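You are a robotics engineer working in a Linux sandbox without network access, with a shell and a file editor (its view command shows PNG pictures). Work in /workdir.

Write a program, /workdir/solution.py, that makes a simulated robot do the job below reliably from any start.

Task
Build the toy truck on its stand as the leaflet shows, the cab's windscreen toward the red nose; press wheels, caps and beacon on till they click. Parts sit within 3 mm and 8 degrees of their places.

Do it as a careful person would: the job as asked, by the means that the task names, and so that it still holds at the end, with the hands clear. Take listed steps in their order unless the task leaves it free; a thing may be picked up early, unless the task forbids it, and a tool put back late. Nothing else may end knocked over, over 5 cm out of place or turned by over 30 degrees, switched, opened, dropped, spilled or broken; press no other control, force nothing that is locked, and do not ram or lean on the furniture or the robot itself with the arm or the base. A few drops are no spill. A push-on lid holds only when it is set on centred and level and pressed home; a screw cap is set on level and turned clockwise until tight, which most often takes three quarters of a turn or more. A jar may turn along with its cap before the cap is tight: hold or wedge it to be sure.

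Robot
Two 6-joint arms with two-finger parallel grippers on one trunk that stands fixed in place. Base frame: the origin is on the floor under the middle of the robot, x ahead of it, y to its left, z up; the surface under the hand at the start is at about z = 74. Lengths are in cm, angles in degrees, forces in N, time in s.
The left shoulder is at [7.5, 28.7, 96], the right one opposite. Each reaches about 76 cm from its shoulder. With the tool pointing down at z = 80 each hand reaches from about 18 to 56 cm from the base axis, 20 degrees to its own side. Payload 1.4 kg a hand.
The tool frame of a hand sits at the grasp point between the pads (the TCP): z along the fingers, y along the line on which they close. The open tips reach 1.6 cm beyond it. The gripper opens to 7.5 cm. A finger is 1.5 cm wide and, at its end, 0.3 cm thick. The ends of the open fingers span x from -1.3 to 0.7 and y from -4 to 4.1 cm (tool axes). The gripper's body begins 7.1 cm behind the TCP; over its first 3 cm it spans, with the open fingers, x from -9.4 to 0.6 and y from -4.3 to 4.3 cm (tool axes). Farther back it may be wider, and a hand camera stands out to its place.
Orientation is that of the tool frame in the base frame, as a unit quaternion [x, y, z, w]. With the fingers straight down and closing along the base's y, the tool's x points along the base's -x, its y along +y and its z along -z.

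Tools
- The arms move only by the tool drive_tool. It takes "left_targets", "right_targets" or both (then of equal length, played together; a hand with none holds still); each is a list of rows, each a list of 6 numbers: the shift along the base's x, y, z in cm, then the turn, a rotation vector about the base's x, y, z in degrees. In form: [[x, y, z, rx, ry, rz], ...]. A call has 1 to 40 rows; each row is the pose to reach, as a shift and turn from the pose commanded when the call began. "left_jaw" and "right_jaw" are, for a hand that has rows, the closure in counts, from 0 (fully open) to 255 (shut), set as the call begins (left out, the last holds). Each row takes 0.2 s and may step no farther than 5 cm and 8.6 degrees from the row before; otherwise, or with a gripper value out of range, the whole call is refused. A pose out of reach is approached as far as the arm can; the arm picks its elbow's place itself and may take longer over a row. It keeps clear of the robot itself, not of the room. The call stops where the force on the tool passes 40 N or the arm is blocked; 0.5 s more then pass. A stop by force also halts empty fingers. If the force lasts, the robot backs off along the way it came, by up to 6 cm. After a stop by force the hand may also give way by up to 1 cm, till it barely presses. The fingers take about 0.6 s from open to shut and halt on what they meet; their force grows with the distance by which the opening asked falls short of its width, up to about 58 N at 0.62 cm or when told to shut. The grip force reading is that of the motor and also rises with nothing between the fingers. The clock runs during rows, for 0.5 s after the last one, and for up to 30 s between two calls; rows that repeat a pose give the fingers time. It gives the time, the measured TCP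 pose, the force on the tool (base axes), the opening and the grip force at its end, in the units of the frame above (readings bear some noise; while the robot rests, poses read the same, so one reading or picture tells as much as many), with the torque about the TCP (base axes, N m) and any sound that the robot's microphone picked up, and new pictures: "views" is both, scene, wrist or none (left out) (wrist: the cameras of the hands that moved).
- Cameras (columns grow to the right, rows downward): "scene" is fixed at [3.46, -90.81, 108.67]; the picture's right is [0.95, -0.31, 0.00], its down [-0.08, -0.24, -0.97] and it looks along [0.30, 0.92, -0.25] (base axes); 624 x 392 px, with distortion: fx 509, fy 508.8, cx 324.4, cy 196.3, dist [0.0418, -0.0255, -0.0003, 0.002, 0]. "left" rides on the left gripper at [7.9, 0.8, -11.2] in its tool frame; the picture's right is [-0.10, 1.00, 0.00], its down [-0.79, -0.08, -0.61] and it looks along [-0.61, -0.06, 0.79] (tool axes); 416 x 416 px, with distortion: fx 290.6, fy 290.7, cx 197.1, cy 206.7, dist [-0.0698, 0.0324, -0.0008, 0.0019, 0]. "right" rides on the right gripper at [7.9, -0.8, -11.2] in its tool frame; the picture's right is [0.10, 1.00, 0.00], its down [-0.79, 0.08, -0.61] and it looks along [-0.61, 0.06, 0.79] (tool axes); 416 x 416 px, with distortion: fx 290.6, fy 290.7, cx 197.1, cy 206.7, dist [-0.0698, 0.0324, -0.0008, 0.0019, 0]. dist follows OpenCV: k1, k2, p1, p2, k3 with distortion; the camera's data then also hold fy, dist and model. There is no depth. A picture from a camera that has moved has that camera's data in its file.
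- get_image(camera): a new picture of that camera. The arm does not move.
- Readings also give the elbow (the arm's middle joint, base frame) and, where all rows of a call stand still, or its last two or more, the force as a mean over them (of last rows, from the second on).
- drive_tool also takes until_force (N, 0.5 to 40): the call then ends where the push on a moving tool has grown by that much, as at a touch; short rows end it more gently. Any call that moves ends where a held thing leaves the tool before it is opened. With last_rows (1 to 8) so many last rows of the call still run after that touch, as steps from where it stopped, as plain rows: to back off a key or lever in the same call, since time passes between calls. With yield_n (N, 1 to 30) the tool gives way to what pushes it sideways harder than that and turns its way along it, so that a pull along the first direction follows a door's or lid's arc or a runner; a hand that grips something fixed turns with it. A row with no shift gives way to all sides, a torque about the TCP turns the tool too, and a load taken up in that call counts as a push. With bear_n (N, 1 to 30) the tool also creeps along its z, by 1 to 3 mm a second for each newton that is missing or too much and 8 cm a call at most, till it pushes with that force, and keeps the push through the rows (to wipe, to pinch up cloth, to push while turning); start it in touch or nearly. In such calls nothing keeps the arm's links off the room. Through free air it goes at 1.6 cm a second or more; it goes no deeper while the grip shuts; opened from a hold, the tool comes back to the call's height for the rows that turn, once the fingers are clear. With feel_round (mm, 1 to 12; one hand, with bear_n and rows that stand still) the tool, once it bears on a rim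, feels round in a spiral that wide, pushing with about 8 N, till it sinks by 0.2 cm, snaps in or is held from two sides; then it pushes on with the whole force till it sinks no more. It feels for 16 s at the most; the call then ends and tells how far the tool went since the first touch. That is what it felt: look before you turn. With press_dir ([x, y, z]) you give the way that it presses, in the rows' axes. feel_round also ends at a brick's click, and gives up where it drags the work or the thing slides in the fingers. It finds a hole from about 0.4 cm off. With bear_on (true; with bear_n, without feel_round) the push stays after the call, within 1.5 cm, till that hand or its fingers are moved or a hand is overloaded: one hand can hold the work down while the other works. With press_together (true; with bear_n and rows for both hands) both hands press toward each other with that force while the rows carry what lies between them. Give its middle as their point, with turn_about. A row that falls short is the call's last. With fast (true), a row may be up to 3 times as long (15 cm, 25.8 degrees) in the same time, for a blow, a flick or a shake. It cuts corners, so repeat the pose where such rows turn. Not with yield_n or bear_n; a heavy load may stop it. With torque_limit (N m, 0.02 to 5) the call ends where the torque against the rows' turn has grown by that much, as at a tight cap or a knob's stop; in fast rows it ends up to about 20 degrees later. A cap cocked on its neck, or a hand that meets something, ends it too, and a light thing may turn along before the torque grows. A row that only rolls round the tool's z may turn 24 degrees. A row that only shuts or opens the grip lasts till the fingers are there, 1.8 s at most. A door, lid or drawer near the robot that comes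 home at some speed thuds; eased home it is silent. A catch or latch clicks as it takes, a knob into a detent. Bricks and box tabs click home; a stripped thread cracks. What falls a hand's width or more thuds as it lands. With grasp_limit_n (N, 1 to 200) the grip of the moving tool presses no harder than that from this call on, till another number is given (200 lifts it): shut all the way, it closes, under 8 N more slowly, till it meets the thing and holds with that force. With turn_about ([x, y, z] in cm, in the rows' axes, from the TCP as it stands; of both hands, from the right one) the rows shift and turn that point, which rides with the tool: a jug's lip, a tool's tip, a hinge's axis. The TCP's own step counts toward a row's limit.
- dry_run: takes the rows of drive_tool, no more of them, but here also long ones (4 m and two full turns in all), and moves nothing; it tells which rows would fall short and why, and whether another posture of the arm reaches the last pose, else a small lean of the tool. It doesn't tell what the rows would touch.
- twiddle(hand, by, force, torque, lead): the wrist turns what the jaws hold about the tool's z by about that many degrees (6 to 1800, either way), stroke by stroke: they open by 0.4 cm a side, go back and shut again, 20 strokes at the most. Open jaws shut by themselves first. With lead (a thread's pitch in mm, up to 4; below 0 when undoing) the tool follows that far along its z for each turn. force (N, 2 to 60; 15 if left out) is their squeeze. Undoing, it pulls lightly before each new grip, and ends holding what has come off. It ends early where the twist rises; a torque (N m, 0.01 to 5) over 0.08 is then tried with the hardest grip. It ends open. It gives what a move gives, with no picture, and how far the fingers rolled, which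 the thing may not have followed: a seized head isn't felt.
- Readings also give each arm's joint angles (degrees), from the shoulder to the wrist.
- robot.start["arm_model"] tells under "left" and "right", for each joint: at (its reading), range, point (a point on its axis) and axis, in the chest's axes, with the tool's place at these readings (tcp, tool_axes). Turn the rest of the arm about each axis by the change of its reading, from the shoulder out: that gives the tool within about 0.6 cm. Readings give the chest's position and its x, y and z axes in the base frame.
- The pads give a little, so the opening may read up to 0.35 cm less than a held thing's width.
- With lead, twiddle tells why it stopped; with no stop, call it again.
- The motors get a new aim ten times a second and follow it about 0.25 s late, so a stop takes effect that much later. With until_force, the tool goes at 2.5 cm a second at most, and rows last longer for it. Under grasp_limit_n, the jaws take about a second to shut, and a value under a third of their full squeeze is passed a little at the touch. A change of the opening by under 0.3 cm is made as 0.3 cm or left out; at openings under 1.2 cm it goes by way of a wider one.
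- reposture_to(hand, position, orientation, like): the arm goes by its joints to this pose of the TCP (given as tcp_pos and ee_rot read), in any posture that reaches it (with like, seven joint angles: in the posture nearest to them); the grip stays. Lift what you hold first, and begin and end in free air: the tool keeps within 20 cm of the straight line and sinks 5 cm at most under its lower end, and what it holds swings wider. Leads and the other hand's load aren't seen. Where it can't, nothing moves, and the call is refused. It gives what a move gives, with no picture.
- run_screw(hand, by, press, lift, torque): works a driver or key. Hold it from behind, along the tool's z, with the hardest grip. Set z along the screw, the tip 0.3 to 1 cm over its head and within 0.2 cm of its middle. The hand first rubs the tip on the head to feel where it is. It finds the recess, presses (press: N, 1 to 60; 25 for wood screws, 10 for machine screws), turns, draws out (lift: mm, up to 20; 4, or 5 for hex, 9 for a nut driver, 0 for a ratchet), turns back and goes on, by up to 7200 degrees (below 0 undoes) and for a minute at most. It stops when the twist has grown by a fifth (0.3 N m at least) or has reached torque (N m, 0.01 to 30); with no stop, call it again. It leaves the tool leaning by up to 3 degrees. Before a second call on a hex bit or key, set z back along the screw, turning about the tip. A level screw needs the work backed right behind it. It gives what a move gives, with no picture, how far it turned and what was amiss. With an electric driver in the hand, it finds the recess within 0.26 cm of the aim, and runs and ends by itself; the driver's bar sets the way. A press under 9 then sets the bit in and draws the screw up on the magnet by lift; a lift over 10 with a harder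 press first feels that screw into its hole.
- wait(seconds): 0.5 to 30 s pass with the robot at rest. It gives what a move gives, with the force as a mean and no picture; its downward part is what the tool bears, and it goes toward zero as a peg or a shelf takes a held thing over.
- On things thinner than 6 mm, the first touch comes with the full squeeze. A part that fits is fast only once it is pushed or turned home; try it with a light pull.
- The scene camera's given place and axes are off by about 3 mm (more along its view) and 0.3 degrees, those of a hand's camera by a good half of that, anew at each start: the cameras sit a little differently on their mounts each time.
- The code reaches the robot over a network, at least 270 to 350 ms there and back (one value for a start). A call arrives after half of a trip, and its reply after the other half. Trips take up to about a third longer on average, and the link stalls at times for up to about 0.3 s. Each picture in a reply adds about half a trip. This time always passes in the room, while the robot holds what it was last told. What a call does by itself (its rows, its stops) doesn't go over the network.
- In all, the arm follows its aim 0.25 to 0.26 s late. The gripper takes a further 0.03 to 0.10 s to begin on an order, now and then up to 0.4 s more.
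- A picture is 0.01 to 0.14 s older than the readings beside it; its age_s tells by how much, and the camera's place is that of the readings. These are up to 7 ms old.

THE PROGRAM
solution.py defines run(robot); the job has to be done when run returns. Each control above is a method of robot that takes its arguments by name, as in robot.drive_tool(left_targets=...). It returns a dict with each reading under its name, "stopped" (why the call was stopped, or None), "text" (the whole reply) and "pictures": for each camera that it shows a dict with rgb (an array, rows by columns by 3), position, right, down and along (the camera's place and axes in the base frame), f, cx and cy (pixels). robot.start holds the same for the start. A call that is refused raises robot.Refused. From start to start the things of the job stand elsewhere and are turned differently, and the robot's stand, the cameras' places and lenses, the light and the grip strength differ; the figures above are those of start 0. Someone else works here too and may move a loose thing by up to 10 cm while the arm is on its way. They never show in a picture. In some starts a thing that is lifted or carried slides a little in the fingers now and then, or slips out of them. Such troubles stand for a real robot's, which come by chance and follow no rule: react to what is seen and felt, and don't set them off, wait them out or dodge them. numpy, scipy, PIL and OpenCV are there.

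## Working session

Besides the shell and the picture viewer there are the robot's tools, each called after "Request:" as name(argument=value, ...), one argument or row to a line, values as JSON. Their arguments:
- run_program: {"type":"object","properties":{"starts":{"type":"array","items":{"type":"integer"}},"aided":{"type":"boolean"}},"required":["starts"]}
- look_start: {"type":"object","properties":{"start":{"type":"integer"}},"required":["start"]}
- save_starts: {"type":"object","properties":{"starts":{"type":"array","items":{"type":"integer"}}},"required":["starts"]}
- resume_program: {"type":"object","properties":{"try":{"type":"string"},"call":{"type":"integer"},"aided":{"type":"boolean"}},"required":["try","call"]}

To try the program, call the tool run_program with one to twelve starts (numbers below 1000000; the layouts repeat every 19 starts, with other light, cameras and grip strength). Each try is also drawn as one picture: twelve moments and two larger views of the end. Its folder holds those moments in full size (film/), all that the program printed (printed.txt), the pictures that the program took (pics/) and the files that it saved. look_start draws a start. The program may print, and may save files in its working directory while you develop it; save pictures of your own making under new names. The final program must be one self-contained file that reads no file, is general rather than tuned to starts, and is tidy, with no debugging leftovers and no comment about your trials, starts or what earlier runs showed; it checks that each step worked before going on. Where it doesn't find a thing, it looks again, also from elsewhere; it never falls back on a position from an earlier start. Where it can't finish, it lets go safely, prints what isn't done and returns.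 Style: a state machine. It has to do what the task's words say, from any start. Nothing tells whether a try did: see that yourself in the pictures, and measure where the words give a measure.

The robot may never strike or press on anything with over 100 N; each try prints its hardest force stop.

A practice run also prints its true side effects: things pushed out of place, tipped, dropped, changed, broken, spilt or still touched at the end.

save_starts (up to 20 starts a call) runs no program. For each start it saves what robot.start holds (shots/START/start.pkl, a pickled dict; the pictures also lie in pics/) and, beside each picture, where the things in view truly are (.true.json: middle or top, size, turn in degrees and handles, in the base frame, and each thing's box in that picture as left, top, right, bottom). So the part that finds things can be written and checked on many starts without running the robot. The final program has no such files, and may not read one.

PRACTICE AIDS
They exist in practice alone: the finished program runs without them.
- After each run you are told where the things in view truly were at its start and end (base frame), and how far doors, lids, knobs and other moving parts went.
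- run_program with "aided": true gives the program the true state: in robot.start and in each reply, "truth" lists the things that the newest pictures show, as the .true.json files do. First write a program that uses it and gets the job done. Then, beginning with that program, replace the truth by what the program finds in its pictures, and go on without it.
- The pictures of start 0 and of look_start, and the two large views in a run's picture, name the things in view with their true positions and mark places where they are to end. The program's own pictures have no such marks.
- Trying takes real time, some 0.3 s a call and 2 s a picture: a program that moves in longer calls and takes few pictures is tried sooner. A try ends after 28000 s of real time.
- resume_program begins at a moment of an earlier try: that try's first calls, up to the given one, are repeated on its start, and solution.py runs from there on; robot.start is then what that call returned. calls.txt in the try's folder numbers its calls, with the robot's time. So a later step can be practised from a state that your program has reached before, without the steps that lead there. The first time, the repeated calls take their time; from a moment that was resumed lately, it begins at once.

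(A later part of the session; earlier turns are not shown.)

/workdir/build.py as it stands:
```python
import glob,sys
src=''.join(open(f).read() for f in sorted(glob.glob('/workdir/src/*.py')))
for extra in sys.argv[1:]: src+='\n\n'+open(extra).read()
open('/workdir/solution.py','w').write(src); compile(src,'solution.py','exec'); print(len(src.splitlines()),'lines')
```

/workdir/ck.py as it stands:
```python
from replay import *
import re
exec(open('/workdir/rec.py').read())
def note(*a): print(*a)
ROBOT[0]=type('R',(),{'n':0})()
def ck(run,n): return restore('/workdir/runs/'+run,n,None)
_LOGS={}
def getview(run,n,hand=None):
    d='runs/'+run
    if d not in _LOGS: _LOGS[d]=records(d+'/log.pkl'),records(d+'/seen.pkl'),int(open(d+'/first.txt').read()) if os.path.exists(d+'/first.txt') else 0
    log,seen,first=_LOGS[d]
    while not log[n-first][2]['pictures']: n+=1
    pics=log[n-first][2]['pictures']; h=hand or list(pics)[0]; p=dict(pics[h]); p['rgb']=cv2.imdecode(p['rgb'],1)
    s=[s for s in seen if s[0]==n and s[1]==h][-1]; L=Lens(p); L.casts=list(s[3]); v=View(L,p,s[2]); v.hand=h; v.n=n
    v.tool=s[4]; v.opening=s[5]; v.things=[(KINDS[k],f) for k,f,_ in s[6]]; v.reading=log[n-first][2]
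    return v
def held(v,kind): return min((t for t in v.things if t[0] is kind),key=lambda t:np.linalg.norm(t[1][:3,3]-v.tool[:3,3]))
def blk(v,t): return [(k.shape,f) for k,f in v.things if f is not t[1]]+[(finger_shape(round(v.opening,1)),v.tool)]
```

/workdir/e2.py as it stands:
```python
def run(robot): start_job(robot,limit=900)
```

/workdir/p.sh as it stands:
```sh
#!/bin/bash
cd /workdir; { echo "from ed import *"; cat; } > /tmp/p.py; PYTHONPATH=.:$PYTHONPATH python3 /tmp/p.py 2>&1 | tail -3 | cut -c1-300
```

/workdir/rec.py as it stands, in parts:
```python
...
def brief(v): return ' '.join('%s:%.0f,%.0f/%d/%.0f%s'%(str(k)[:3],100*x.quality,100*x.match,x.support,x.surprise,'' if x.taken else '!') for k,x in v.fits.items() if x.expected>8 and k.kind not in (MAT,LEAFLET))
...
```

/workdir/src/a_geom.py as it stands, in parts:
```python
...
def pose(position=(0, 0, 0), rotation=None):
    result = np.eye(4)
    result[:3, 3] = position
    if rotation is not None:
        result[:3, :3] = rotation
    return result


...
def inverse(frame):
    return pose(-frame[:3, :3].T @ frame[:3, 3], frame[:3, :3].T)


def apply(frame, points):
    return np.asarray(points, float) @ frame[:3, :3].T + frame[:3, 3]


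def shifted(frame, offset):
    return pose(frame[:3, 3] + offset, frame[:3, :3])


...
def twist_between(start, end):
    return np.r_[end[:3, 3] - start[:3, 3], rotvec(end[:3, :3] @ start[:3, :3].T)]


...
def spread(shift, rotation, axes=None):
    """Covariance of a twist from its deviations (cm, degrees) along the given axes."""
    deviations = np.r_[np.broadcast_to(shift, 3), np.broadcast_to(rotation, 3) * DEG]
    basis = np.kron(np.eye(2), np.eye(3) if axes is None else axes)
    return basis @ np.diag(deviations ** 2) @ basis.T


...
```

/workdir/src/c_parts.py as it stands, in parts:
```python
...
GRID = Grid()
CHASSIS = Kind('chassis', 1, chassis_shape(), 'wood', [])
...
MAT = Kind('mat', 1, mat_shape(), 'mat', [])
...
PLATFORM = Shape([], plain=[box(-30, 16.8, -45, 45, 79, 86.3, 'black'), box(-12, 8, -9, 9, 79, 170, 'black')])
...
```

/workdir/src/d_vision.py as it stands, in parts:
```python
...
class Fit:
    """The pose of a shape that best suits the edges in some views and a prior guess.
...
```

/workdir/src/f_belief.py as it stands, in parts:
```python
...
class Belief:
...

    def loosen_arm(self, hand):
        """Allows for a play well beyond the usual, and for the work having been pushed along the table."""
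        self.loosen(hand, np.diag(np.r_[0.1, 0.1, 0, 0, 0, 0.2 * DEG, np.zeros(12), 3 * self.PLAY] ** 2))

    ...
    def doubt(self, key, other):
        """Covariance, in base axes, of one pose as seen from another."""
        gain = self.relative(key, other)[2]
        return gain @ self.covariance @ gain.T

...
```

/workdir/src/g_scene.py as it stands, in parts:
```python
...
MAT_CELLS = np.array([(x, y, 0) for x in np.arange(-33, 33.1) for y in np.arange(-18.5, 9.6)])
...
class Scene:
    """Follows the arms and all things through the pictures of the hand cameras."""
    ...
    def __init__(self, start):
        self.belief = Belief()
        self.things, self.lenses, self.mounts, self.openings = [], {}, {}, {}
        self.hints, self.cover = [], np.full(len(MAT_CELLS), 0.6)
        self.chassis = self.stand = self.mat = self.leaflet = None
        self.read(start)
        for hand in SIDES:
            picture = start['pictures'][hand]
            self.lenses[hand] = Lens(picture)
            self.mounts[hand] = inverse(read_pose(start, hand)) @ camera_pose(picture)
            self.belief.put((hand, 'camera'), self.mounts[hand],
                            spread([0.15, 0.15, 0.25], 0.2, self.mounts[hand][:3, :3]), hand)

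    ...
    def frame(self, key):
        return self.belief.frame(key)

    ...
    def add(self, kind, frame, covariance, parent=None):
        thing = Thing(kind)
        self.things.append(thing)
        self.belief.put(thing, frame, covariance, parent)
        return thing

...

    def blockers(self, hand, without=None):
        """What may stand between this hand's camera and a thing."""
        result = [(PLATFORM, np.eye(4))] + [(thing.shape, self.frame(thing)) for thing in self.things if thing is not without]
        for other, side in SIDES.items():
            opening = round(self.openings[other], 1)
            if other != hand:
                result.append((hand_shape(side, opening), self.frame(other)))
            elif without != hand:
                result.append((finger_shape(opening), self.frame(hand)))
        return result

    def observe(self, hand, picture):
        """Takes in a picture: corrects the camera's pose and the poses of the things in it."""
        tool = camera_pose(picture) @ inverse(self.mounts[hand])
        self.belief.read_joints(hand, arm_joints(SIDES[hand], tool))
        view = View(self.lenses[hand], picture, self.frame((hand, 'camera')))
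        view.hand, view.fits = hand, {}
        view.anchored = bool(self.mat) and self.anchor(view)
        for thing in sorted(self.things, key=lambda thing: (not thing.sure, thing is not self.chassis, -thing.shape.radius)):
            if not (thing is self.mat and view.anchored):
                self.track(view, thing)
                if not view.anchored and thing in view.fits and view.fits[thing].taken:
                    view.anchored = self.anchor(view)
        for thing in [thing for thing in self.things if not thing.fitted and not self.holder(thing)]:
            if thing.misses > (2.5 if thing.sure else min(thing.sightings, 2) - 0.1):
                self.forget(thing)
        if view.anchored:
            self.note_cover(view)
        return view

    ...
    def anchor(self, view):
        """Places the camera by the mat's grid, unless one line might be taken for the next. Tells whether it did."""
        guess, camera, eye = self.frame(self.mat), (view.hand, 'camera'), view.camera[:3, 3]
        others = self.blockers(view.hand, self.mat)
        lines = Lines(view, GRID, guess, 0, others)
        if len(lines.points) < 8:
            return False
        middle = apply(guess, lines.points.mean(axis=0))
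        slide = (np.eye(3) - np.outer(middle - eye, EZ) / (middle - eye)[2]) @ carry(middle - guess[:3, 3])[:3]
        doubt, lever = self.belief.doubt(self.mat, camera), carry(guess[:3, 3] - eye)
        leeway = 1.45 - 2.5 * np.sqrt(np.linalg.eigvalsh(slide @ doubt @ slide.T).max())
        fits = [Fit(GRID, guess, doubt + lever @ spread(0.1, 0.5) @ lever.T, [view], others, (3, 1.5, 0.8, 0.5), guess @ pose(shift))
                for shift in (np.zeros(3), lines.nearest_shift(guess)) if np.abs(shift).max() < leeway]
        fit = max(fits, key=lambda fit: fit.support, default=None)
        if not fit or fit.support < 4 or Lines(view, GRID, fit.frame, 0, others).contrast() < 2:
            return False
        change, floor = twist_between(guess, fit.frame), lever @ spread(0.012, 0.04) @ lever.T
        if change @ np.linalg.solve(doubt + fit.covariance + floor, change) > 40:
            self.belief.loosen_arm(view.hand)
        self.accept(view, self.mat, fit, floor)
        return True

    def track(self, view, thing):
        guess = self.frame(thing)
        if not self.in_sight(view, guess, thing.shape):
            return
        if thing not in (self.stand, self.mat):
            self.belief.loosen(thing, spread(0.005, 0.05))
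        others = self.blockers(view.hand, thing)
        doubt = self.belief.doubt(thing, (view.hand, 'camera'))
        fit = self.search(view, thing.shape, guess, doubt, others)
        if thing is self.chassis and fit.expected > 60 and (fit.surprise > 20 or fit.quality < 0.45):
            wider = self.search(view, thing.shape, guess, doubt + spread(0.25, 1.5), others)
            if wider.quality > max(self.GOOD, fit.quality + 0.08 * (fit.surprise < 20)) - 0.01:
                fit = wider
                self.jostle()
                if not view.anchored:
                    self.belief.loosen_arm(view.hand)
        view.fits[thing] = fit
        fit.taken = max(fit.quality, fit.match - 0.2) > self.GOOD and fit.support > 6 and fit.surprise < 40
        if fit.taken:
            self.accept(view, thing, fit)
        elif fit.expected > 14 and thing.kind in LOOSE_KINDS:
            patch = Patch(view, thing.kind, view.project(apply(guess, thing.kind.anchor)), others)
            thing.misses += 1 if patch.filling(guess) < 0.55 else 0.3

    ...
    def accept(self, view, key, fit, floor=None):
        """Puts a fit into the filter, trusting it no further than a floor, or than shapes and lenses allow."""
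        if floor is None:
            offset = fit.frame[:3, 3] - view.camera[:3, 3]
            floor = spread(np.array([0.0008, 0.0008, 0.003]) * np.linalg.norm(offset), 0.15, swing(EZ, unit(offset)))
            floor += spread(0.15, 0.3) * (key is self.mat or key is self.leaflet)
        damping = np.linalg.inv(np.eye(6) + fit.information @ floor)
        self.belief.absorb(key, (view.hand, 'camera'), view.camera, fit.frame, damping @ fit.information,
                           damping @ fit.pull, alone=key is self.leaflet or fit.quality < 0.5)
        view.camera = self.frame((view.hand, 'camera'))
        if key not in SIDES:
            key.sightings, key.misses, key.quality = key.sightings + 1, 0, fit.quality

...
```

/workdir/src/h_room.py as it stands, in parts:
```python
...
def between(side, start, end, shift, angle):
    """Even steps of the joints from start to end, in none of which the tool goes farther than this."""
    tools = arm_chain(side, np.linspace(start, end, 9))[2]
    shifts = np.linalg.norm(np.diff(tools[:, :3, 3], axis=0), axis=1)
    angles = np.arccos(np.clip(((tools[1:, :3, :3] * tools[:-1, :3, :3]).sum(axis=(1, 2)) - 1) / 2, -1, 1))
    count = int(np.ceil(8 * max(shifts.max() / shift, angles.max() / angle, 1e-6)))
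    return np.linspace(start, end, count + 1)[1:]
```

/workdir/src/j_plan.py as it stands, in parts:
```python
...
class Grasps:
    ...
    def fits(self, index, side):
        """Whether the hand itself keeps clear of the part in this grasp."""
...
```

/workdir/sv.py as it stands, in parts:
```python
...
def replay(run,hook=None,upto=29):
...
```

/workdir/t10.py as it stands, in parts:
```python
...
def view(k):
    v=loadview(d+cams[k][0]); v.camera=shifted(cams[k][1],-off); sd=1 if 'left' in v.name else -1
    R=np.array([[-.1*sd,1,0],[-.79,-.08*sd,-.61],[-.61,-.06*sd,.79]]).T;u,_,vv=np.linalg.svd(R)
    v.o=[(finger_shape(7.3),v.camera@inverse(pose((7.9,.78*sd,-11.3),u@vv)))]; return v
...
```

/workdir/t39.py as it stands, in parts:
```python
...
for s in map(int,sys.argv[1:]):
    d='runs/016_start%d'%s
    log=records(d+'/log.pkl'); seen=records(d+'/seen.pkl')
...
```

```bash
cd /workdir; export OMP_NUM_THREADS=1 OPENBLAS_NUM_THREADS=1; cat > t41.py <<'E'
from sv import *
for s in sys.argv[1:]:
    sc,views=replay('016_start'+s)
    for v in views:
        old=getview('016_start'+s,v.n); M0=[f for k,f in old.things if k is MAT][0]
        d=apply(inverse(sc.frame(sc.mat)),v.camera[:3,3])-apply(inverse(M0),old.camera[:3,3])
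        print(s,v.n,v.hand[0],int(v.anchored),d.round(1),brief(v)[:90])
E
python3 t41.py 2 | sed -E 's/ +/ /g; s/\[ /[/g'
```

```text
Traceback (most recent call last):
  File "/workdir/t41.py", line 5, in <module>
    old=getview('016_start'+s,v.n); M0=[f for k,f in old.things if k is MAT][0]
                                       ~~~~~~~~~~~~~~~~~~~~~~~~~~~~~~~~~~~~~^^^
IndexError: list index out of range
```

```bash
cd /workdir; export OMP_NUM_THREADS=1 OPENBLAS_NUM_THREADS=1; sed -i "s/old=getview('016_start'+s,v.n); M0=\[f for k,f in old.things if k is MAT\]\[0\]/old=getview('016_start'+s,v.n); M0=([f for k,f in old.things if k is MAT]+[np.eye(4)])[0]/" t41.py; python3 t41.py 2 | sed -E 's/ +/ /g; s/\[ /[/g'
```

```text
2 4 l 1 [-47.7 -7.9 -75.9] cha:58,91/36/2 sta:29,35/10/0!
2 6 r 1 [-26.1 -2.5 -75. ] cha:37,60/145/6! sta:7,15/8/0!
2 7 r 1 [-2.8 -0. 0.1] cha:14,28/52/3! sta:6,13/7/0!
2 8 r 1 [-2.5 0.2 0. ] cha:26,43/79/1! sta:11,27/9/0!
2 9 r 1 [-2.5 0.1 -0.1] cha:23,38/84/14! sta:11,26/8/1!
2 10 r 1 [-2.4 0. 0. ] cha:36,52/94/5! sta:10,14/6/0!
2 11 r 1 [-1.9 0. -0. ] cha:37,49/47/1! sta:5,19/4/0! dec:74,93/216/16 whe:61,93/33/0 whe:68,87/29/0 spa:95,100/47
2 12 r 1 [-1.9 0.1 -0. ] cha:19,28/35/5! sta:1,9/0/0! dec:66,87/161/4 spa:64,72/24/9 cap:73,89/35/2 spa:88,96/64/1 
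2 13 r 1 [-2. 0.1 0. ] cha:18,32/54/0! sta:7,14/7/1! cap:78,95/37/0 bat:55,87/24/1
2 14 r 1 [-2. 0.2 0. ] bat:47,80/22/4 cap:75,91/36/2 spa:81,89/60/0 cap:82,90/39/0
2 15 r 1 [-1.9 0.2 0. ] cha:28,40/19/0! sta:18,29/2/0! dec:77,92/34/0 spa:71,85/53/0 spa:68,82/50/1 spa:79,98/44/1
2 16 r 1 [-1.9 0.2 0. ] spa:84,98/27/0 spa:84,100/23/0 bea:39,73/6/1 cap:64,88/23/2
2 17 r 1 [-1.9 0.2 0. ] bat:54,84/18/2 spa:87,100/65/2 bea:52,70/18/6 cap:68,92/32/1
2 19 l 1 [0. -0.1 -0. ] cha:61,84/227/0 sta:61,88/64/2 dec:46,53/30/1 whe:0,2/0/0! cap:0,0/0/0!
2 20 l 1 [0. -0. -0.] cha:62,83/225/0 sta:55,89/43/1 dec:38,55/27/1! bat:9,22/4/7! spa:1,6/0/0! cap:1,5/0/0!
2 21 l 1 [0. 0. -0.] cha:60,88/245/0 sta:65,93/64/2 bat:0,2/0/0! cap:1,13/0/0!
2 22 l 1 [0. 0. -0.] cha:63,89/214/3 sta:64,90/43/1 dec:42,64/56/0 cap:1,10/0/0!
2 23 l 1 [0. -0. -0.] cha:57,82/121/0 sta:61,98/31/0 dec:41,63/121/1 whe:3,6/0/0! whe:0,0/0/0! spa:3,27/1/0! spa
2 24 l 1 [0. 0. -0.] cha:57,81/72/0 sta:39,53/13/0! dec:25,36/59/1! whe:1,5/0/0! whe:0,1/0/0! whe:67,91/35/0
2 25 l 1 [0. -0. 0.] cha:50,71/89/0 sta:51,75/36/0 mot:57,75/74/2 mot:70,92/35/0 mot:70,92/62/2
2 26 l 1 [0. 0. 0.] mot:47,64/61/7 mot:69,92/77/6 mot:57,90/54/7 mot:74,88/88/2
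2 27 l 1 [0. 0. 0.] cha:46,59/18/0 dec:6,14/2/0! mot:53,77/33/2 mot:69,91/77/4 whe:65,89/29/1 whe:62,90/28/0
2 28 l 1 [0. -0. 0.] mot:55,88/12/3 whe:59,79/26/0 whe:63,90/30/0
2 29 l 1 [0. 0. 0.] mot:68,96/83/9 mot:72,93/72/10 whe:67,83/16/0
```

```bash
cd /workdir; export OMP_NUM_THREADS=1 OPENBLAS_NUM_THREADS=1; cat > t42.py <<'E'
from sv import *
A=Scene.accept
def acc(self,view,key,fit,floor=None):
    c=view.camera[:3,3].copy(); d=np.sqrt(np.diag(self.belief.doubt(key,(view.hand,'camera')))[:3]); A(self,view,key,fit,floor)
    print(view.hand[0],key,'grid' if floor is not None else '','q%.2f s%.0f su%.0f'%(fit.quality,fit.support,fit.surprise),'doubt',d.round(2),'cam',(view.camera[:3,3]-c).round(2))
Scene.accept=acc
replay('016_start2',upto=6); print(); replay('016_start0',upto=7)
E
python3 t42.py | sed -E 's/ +/ /g; s/\[ /[/g'
```

```text
r right q0.82 s22 su0 doubt [0.2 0.16 0.22] cam [-0.09 0.02 0.1 ]
l left q0.85 s23 su3 doubt [0.2 0.16 0.22] cam [0.19 0.12 -0.27]
r chassis q0.45 s166 su2 doubt [10.05 10.06 0.45] cam [0. 0. 0.]
l chassis q0.58 s37 su2 doubt [10.07 10.04 1.15] cam [0.53 -0.33 -0.48]
l mat grid q0.84 s57 su9 doubt [0.12 0.09 0.38] cam [0.37 -0.26 -0.28]
l left q0.77 s21 su0 doubt [0.03 0.02 0.05] cam [0. 0.01 0. ]
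r mat q0.88 s49 su1 doubt [1.55 1.31 0.46] cam [0.13 -0.05 0.03]
r mat grid q0.68 s59 su6 doubt [0.36 0.43 0.41] cam [0.43 0.71 0.03]
r leaflet q0.83 s32 su4 doubt [0.81 0.87 0.22] cam [0. 0. 0.]
r right q0.79 s21 su0 doubt [0.03 0.02 0.05] cam [-0. -0. -0.]

r right q0.82 s22 su4 doubt [0.2 0.16 0.22] cam [-0.08 0.15 -0.26]
l left q0.76 s20 su1 doubt [0.2 0.16 0.22] cam [-0.01 0.09 0.13]
r chassis q0.41 s168 su5 doubt [10.05 10.06 0.55] cam [0. 0. 0.]
l chassis q0.34 s60 su6 doubt [10.07 10.04 1.15] cam [0. 0. 0.]
l mat q0.93 s40 su0 doubt [10.07 10.05 1.15] cam [0. 0. -0.]
l mat grid q0.76 s48 su0 doubt [0.79 0.45 1.18] cam [-0.05 0.22 0.29]
l left q0.78 s21 su0 doubt [0.03 0.02 0.05] cam [-0.01 0.02 0. ]
r mat q0.73 s51 su5 doubt [1.49 1.39 0.57] cam [-1.03 -0.18 -0.33]
r mat grid q0.48 s36 su13 doubt [0.73 0.75 0.42] cam [0. 0. 0.]
r stand q0.51 s49 su5 doubt [0.74 0.67 0.41] cam [-0.09 -0.6 0.49]
r leaflet q0.77 s29 su0 doubt [0.81 0.94 0.25] cam [0. 0. 0.]
r right q0.77 s20 su0 doubt [0.03 0.02 0.05] cam [0. -0. -0.]
r mat grid q0.64 s62 su21 doubt [0.28 0.3 0.25] cam [-0.48 -0.44 -0.88]
r leaflet q0.98 s30 su1 doubt [0.34 0.5 0.21] cam [0. 0. 0.]
r right q0.77 s20 su0 doubt [0.02 0.01 0.04] cam [0. -0. 0.]
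```

```bash
cd /workdir; export OMP_NUM_THREADS=1 OPENBLAS_NUM_THREADS=1; ./p.sh <<'E'
sub('g_scene','''        self.hints, self.cover = [], np.full(len(MAT_CELLS), 0.6)
''','''        self.hints, self.cover, self.calibrated = [], np.full(len(MAT_CELLS), 0.6), set()
''')
sub('g_scene','''            if not (thing is self.mat and view.anchored):
''','''            if not (thing is self.mat and view.anchored or thing in (self.mat, self.stand) and hand not in self.calibrated):
''')
sub('g_scene','''        change, floor = twist_between(guess, fit.frame), lever @ spread(0.012, 0.04) @ lever.T
        if change''','''        step, quality = self.grid_step(view, fit.frame)
        if quality < 0.45 and view.hand not in self.calibrated:
            return False
        self.calibrated.add(view.hand)
        if step.any():
            self.belief.loosen_arm(view.hand, 2.0)
            fit = Fit(GRID, guess, doubt + spread(2, 0.5), [view], others, (0.8, 0.5), fit.frame @ pose(step))
        change, floor = twist_between(guess, fit.frame), lever @ spread(0.012, 0.04) @ lever.T
        if change''')
sub('g_scene','''    def track(self, view, thing):''','''    def grid_step(self, view, grid):
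        """By how many squares the chassis shows a fit of the grid to be off, and how well the chassis then fits."""
        shift = grid @ inverse(self.frame(self.mat))
        others = self.blockers(view.hand, self.chassis)

        def quality(step):
            move = shifted(shift, grid[:3, :3] @ step)
            moved = [(shape, frame if shape.solids[0].colours[0] == 'black' and not shape.points.size else move @ frame)
                     for shape, frame in others] if False else others
            fit = Fit(CHASSIS.shape, move @ self.frame(self.chassis), spread(0.08, 1), [view], others, (1.5, 0.9))
            return fit.quality if fit.expected > 60 else 0

        step, best = np.zeros(3), quality(np.zeros(3))
        if 0 < best < 0.42:
            rated = [(quality(np.array(other)), np.array(other)) for other in product((-2, 0, 2), (-2, 0, 2), (0,)) if any(other)]
            rival, other = max(rated, key=lambda item: item[0])
            if rival > max(0.45, best + 0.12):
                step, best = other, rival
        return step, best

    def track(self, view, thing):''')
between('g_scene','''        shift = grid @ inverse(self.frame(self.mat))
''','''        step, best = np.zeros(3)''','''        def quality(step):
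            move = grid @ pose(step) @ inverse(self.frame(self.mat))
            others = self.blockers(view.hand, self.chassis, move)
            fit = Fit(CHASSIS.shape, move @ self.frame(self.chassis), spread(0.08, 1), [view], others, (1.5, 0.9))
            return fit.quality if fit.expected > 60 else 0

''')
sub('g_scene','''    def blockers(self, hand, without=None):
        """What may stand between this hand's camera and a thing."""
        result = [(PLATFORM, np.eye(4))] + [(thing.shape, self.frame(thing)) for thing in self.things if thing is not without]
''','''    def blockers(self, hand, without=None, move=np.eye(4)):
        """What may stand between this hand's camera and a thing; move shifts the truck, its stand and the mat."""
        result = [(PLATFORM, np.eye(4))] + [(thing.shape, move @ self.frame(thing) if thing.fitted else self.frame(thing))
                                            for thing in self.things if thing is not without]
''')
sub('g_scene','alone=key is self.leaflet or fit.quality < 0.5)','alone=key is self.leaflet or fit.quality < 0.5 and view.hand in self.calibrated)')
sub('f_belief','''    def loosen_arm(self, hand):''','''    def loosen_arm(self, hand, shift=0.1):''')
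sub('f_belief','np.r_[0.1, 0.1, 0, 0, 0,','np.r_[shift, shift, 0, 0, 0,')
E
time (python3 sv.py 016 0 2 3 4 > /tmp/a.txt &  python3 sv.py 016 5 6 7 8 9 > /tmp/b.txt; wait); cat /tmp/a.txt /tmp/b.txt
```

```text
0 off [ 0.2 -0.3 -0. ] MISS cap56,-10 EXTRA cap50,-19/5 cap41,-35/3 cap36,-38/1 hints bea27,-41:1.2 cap19,-18:1.0 cap56,-10:0.9
2 off [-0.2 -0.1 -0. ] MISS cab33,-29 cap25,-47 EXTRA bea33,-40/3 hints cab32,-29:1.6 cap25,-47:1.4
3 off [ 0.   0.2 -0. ] MISS  EXTRA bea29,-25/2 cap26,-24/4 cap25,-35/1 hints 
4 off [ 0.2  0.  -0. ] MISS  EXTRA cap22,-19/4 bea45,-32/6 hints cap42,-46:1.4 cap51,8:1.3 cap33,-46:1.3 cap19,-20:1.0 cap23,-23:0.9
5 off [ 0.2 -0.3 -0. ] MISS  EXTRA bea44,-24/4 cap35,-23/2 cap58,-32/4 cap49,-34/1 hints 
6 off [ 0.2 -0.2 -0. ] MISS  EXTRA cap54,-20/4 cap54,-29/3 bea35,-23/2 hints 
7 off [-0.2  0.1 -0. ] MISS cab36,-16 EXTRA cap19,-26/2 cap24,-24/3 bea21,-38/1 hints cab36,-16:1.6
8 off [ 0.1  0.4 -0. ] MISS bat42,-23 EXTRA cap31,-15/4 cap30,-28/2 bea35,-40/2 cap42,-35/3 hints bat43,-22:1.4 bat27,-15:1.2 bat24,14:1.2 bat28,-17:0.9
9 off [ 0.3 -0.1 -0. ] MISS mot50,44 whe51,27 EXTRA cap39,8/4 bea47,-27/3 cap56,-25/2 cap40,-33/1 mot50,43/2 hints whe52,27:1.5
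real	0m57.363s
user	1m44.799s
sys	0m1.408s
```

```bash
cd /workdir; export OMP_NUM_THREADS=1 OPENBLAS_NUM_THREADS=1; cat dry.py; time (python3 dry.py bad 0 3 > /tmp/a.txt 2>&1 & python3 dry.py bad 0 9 > /tmp/b.txt 2>&1; wait); tail -n 8 /tmp/a.txt /tmp/b.txt; python3 build.py rec.py e2.py
```

```text
# kinematic dry run of the whole job: no vision, no physics
from t16 import *
import types, traceback
class Refused(Exception): pass
class Bot:
    Refused=Refused
    def __init__(s,start):
        s.start=start; s.cmd={h:read_pose(start,h) for h in SIDES}; s.w={h:7.5 for h in SIDES}; s.n=0; s.job=None; s.rows=0
    def reading(s,heard=None):
        r=dict(stopped=None,text='',pictures={},heard=heard)
        for h in SIDES: r[h+'_tcp_pos']=s.cmd[h][:3,3]; r[h+'_ee_rot']=Rotation.from_matrix(s.cmd[h][:3,:3]).as_quat(); r[h+'_grip_width']=s.w[h]
        return r
    def drive_tool(s,**k):
        s.n+=1; heard=None
        for h in SIDES:
            if h+'_targets' in k:
                rows=np.array(k[h+'_targets']); s.rows+=len(rows); assert len(rows)<=40 and np.isfinite(rows).all()
                fr=[s.cmd[h]]+[twisted(s.cmd[h],r*[1,1,1,DEG,DEG,DEG]) for r in rows]
                for a,b in zip(fr,fr[1:]):
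                    t=twist_between(a,b); assert np.linalg.norm(t[:3])<=5 and np.linalg.norm(t[3:])<=8.6*DEG,('row',t)
                s.cmd[h]=fr[-1]
                if h+'_jaw' in k:
                    s.w[h]=min(7.5,7.6*(1-k[h+'_jaw']/255))
                    if k[h+'_jaw']==255 and s.state=='pick': s.w[h]=s.job.move.width-.1
                    if k[h+'_jaw']==255 and s.state=='squeeze': s.w[h]=3.8; heard='snap'
        if s.state=='press' and len(rows)==18: heard='snap'
        return s.reading(heard)
V=types.SimpleNamespace(fits={},anchored=True)
Hand.look=lambda s:V
Scene.check_ends=lambda s,v,t:setattr(t,'ends_known',True)
Scene.observe=lambda *a:V
Scene.check_fingers=Scene.find_leaflet=Scene.discover=lambda *a:None
Scene.review=Hand.sees=lambda *a:True
_route=Room.route
def route(self,start,end,opening,load=None,margin=1.0):
    r=_route(self,start,end,opening,load,margin)
    if r is None and os.environ.get('WHY'):
        b=self.scene.belief
        for nm,q in (('start',start),('end',end)):
            T=b.tool_at(self.hand,q); print('  ',nm,(q/DEG).round(),T[:3,3].round(1),'z',T[:3,2].round(2),'fits',self.arm_fits(q,.5),'gap %.2f %.2f'%(self.hand_gap(T,opening),self.hand_gap(T,opening,load)),'low %.1f'%self.lowest(T,opening,load))
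            for up in (1,2,4,7):
                q2=b.joints_near(self.hand,shifted(T,up*EZ)); T2=b.tool_at(self.hand,q2); print('      up',up,'room %.0f'%(joint_room(q2)/DEG),self.arm_fits(q2,.5),'gap %.2f'%self.hand_gap(T2,opening,load),end='')
            print()
        qa,qb=[b.joints_near(self.hand,shifted(b.tool_at(self.hand,q),5*EZ)) for q in (start,end)]
        for a,c in ((start,qa),(qa,qb),(qb,end)):
            print('   leg',' '.join('%s%.1f/%.0f'%('' if self.arm_fits(q,.5) else 'X',self.hand_gap(b.tool_at(self.hand,q),opening,load),self.lowest(b.tool_at(self.hand,q),opening,load)) for q in between(self.side,a,c,1.5,5*DEG)))
        if os.environ['WHY']=='1': sys.exit()
    return r
Room.route=route
def dry(s,seed=0,show=False,move=None):
    sc=mkscene(s); bot=Bot(pickle.load(open(f'shots/{s}/start.pkl','rb'))); job=Job(bot); bot.job=job
    for h in job.hands.values(): h.scene=sc; h.view=V
    sc.cover[:]=0; job.scene=sc; sc.read(bot.start); rng=np.random.default_rng(seed*100+s)
    for h in SIDES: sc.belief.values[h]=np.r_[Belief.ARM_SPREAD*rng.normal(size=18)*np.r_[[.4]*3,[.7]*15],np.zeros(6)]*(seed>0)
    for t in sc.things: t.sure=True; t.fitted=t.kind not in LOOSE_KINDS
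    job.steps=leaflet_steps(sc); out=[]; state=job.choose; t0=time.time(); moves=0; bad=0
    while state and bot.n<1200:
        bot.state=name=state.__name__; t1=time.time()
        try:
            state=state()
            if name=='plan':
                m=job.move; moves+=1; job.thing.rests=getattr(job.thing,'rests',0)+(not m.seat)
                if job.thing.rests>3: job.failures+=3; raise Setback('LOOP')
                out.append('%s[%s w%.1f %s>%s c%.1f %s]'%(job.thing,m.hand[0],m.width,desc(m,m.source)[5:],desc(m,m.target)[5:],m.cost,m.target[:2,3].round() if m.seat else 'rest'))
            if name=='put_down':
                t=job.thing; kind=t.kind; F=sc.frame(t); r=min((turn(EZ,y)@r[0] for r in kind.rests for y in np.arange(0,360,2)*DEG),key=lambda R:np.linalg.norm(R-F[:3,:3])) if kind is MOTOR else F[:3,:3]
                F[:3,:3]=r; F[2,3]+=(76.1 if kind is DECK else MAT_LEVEL if sc.off_mat(F[:3,3])<0 else TABLE_LEVEL)-apply(F,kind.shape.corners)[:,2].min(); sc.belief.put(t,F,spread(.01,.01))
            if time.time()-t1>12: out.append('!slow %s %.0f'%(name,time.time()-t1))
        except Setback as e:
            out.append('!%s %s %s: %s'%(name,job.thing,sc.frame(job.thing)[:3,3].round(),e)); bad+=1; job.failures+=1; state=job.recover
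            if job.failures>=3:
                seat=job.seat if job.seat and not job.seat.done and job.seat.kind is job.thing.kind else job.seats[0]; t=seat.thing or job.thing
                out.append('!!GIVE UP'); seat.thing=t; seat.done=t.fitted=True; sc.belief.put(t,seat.frame,spread(.01,.01),seat.base.thing); job.failures=0
                for h in job.hands.values(): h.load=None
                state=job.choose
        except Exception: out.append('!'+traceback.format_exc()[-500:]); break
    print('== start',s,'seed',seed,sc.frame(sc.chassis)[:2,3],'cpu %.0f'%(time.time()-t0),'moves',moves,'calls',bot.n,'rows',bot.rows,'bad',bad)
    txt=' '.join(o for o in out if show or o[0]=='!')
    if txt: print(txt[:1500])
    sys.stdout.flush()
if __name__=='__main__':
    for s in sys.argv[3:]: dry(int(s),int(sys.argv[2]),sys.argv[1]=='all')
==> /tmp/a.txt <==
== start 3 seed 0 [38.   1.5] cpu 46 moves 29 calls 417 rows 3161 bad 0
!slow plan 17

==> /tmp/b.txt <==
== start 9 seed 0 [58.   6.5] cpu 51 moves 35 calls 483 rows 3944 bad 0
!slow plan 14
2833 lines
real	0m51.688s
user	1m25.199s
sys	0m8.955s
```

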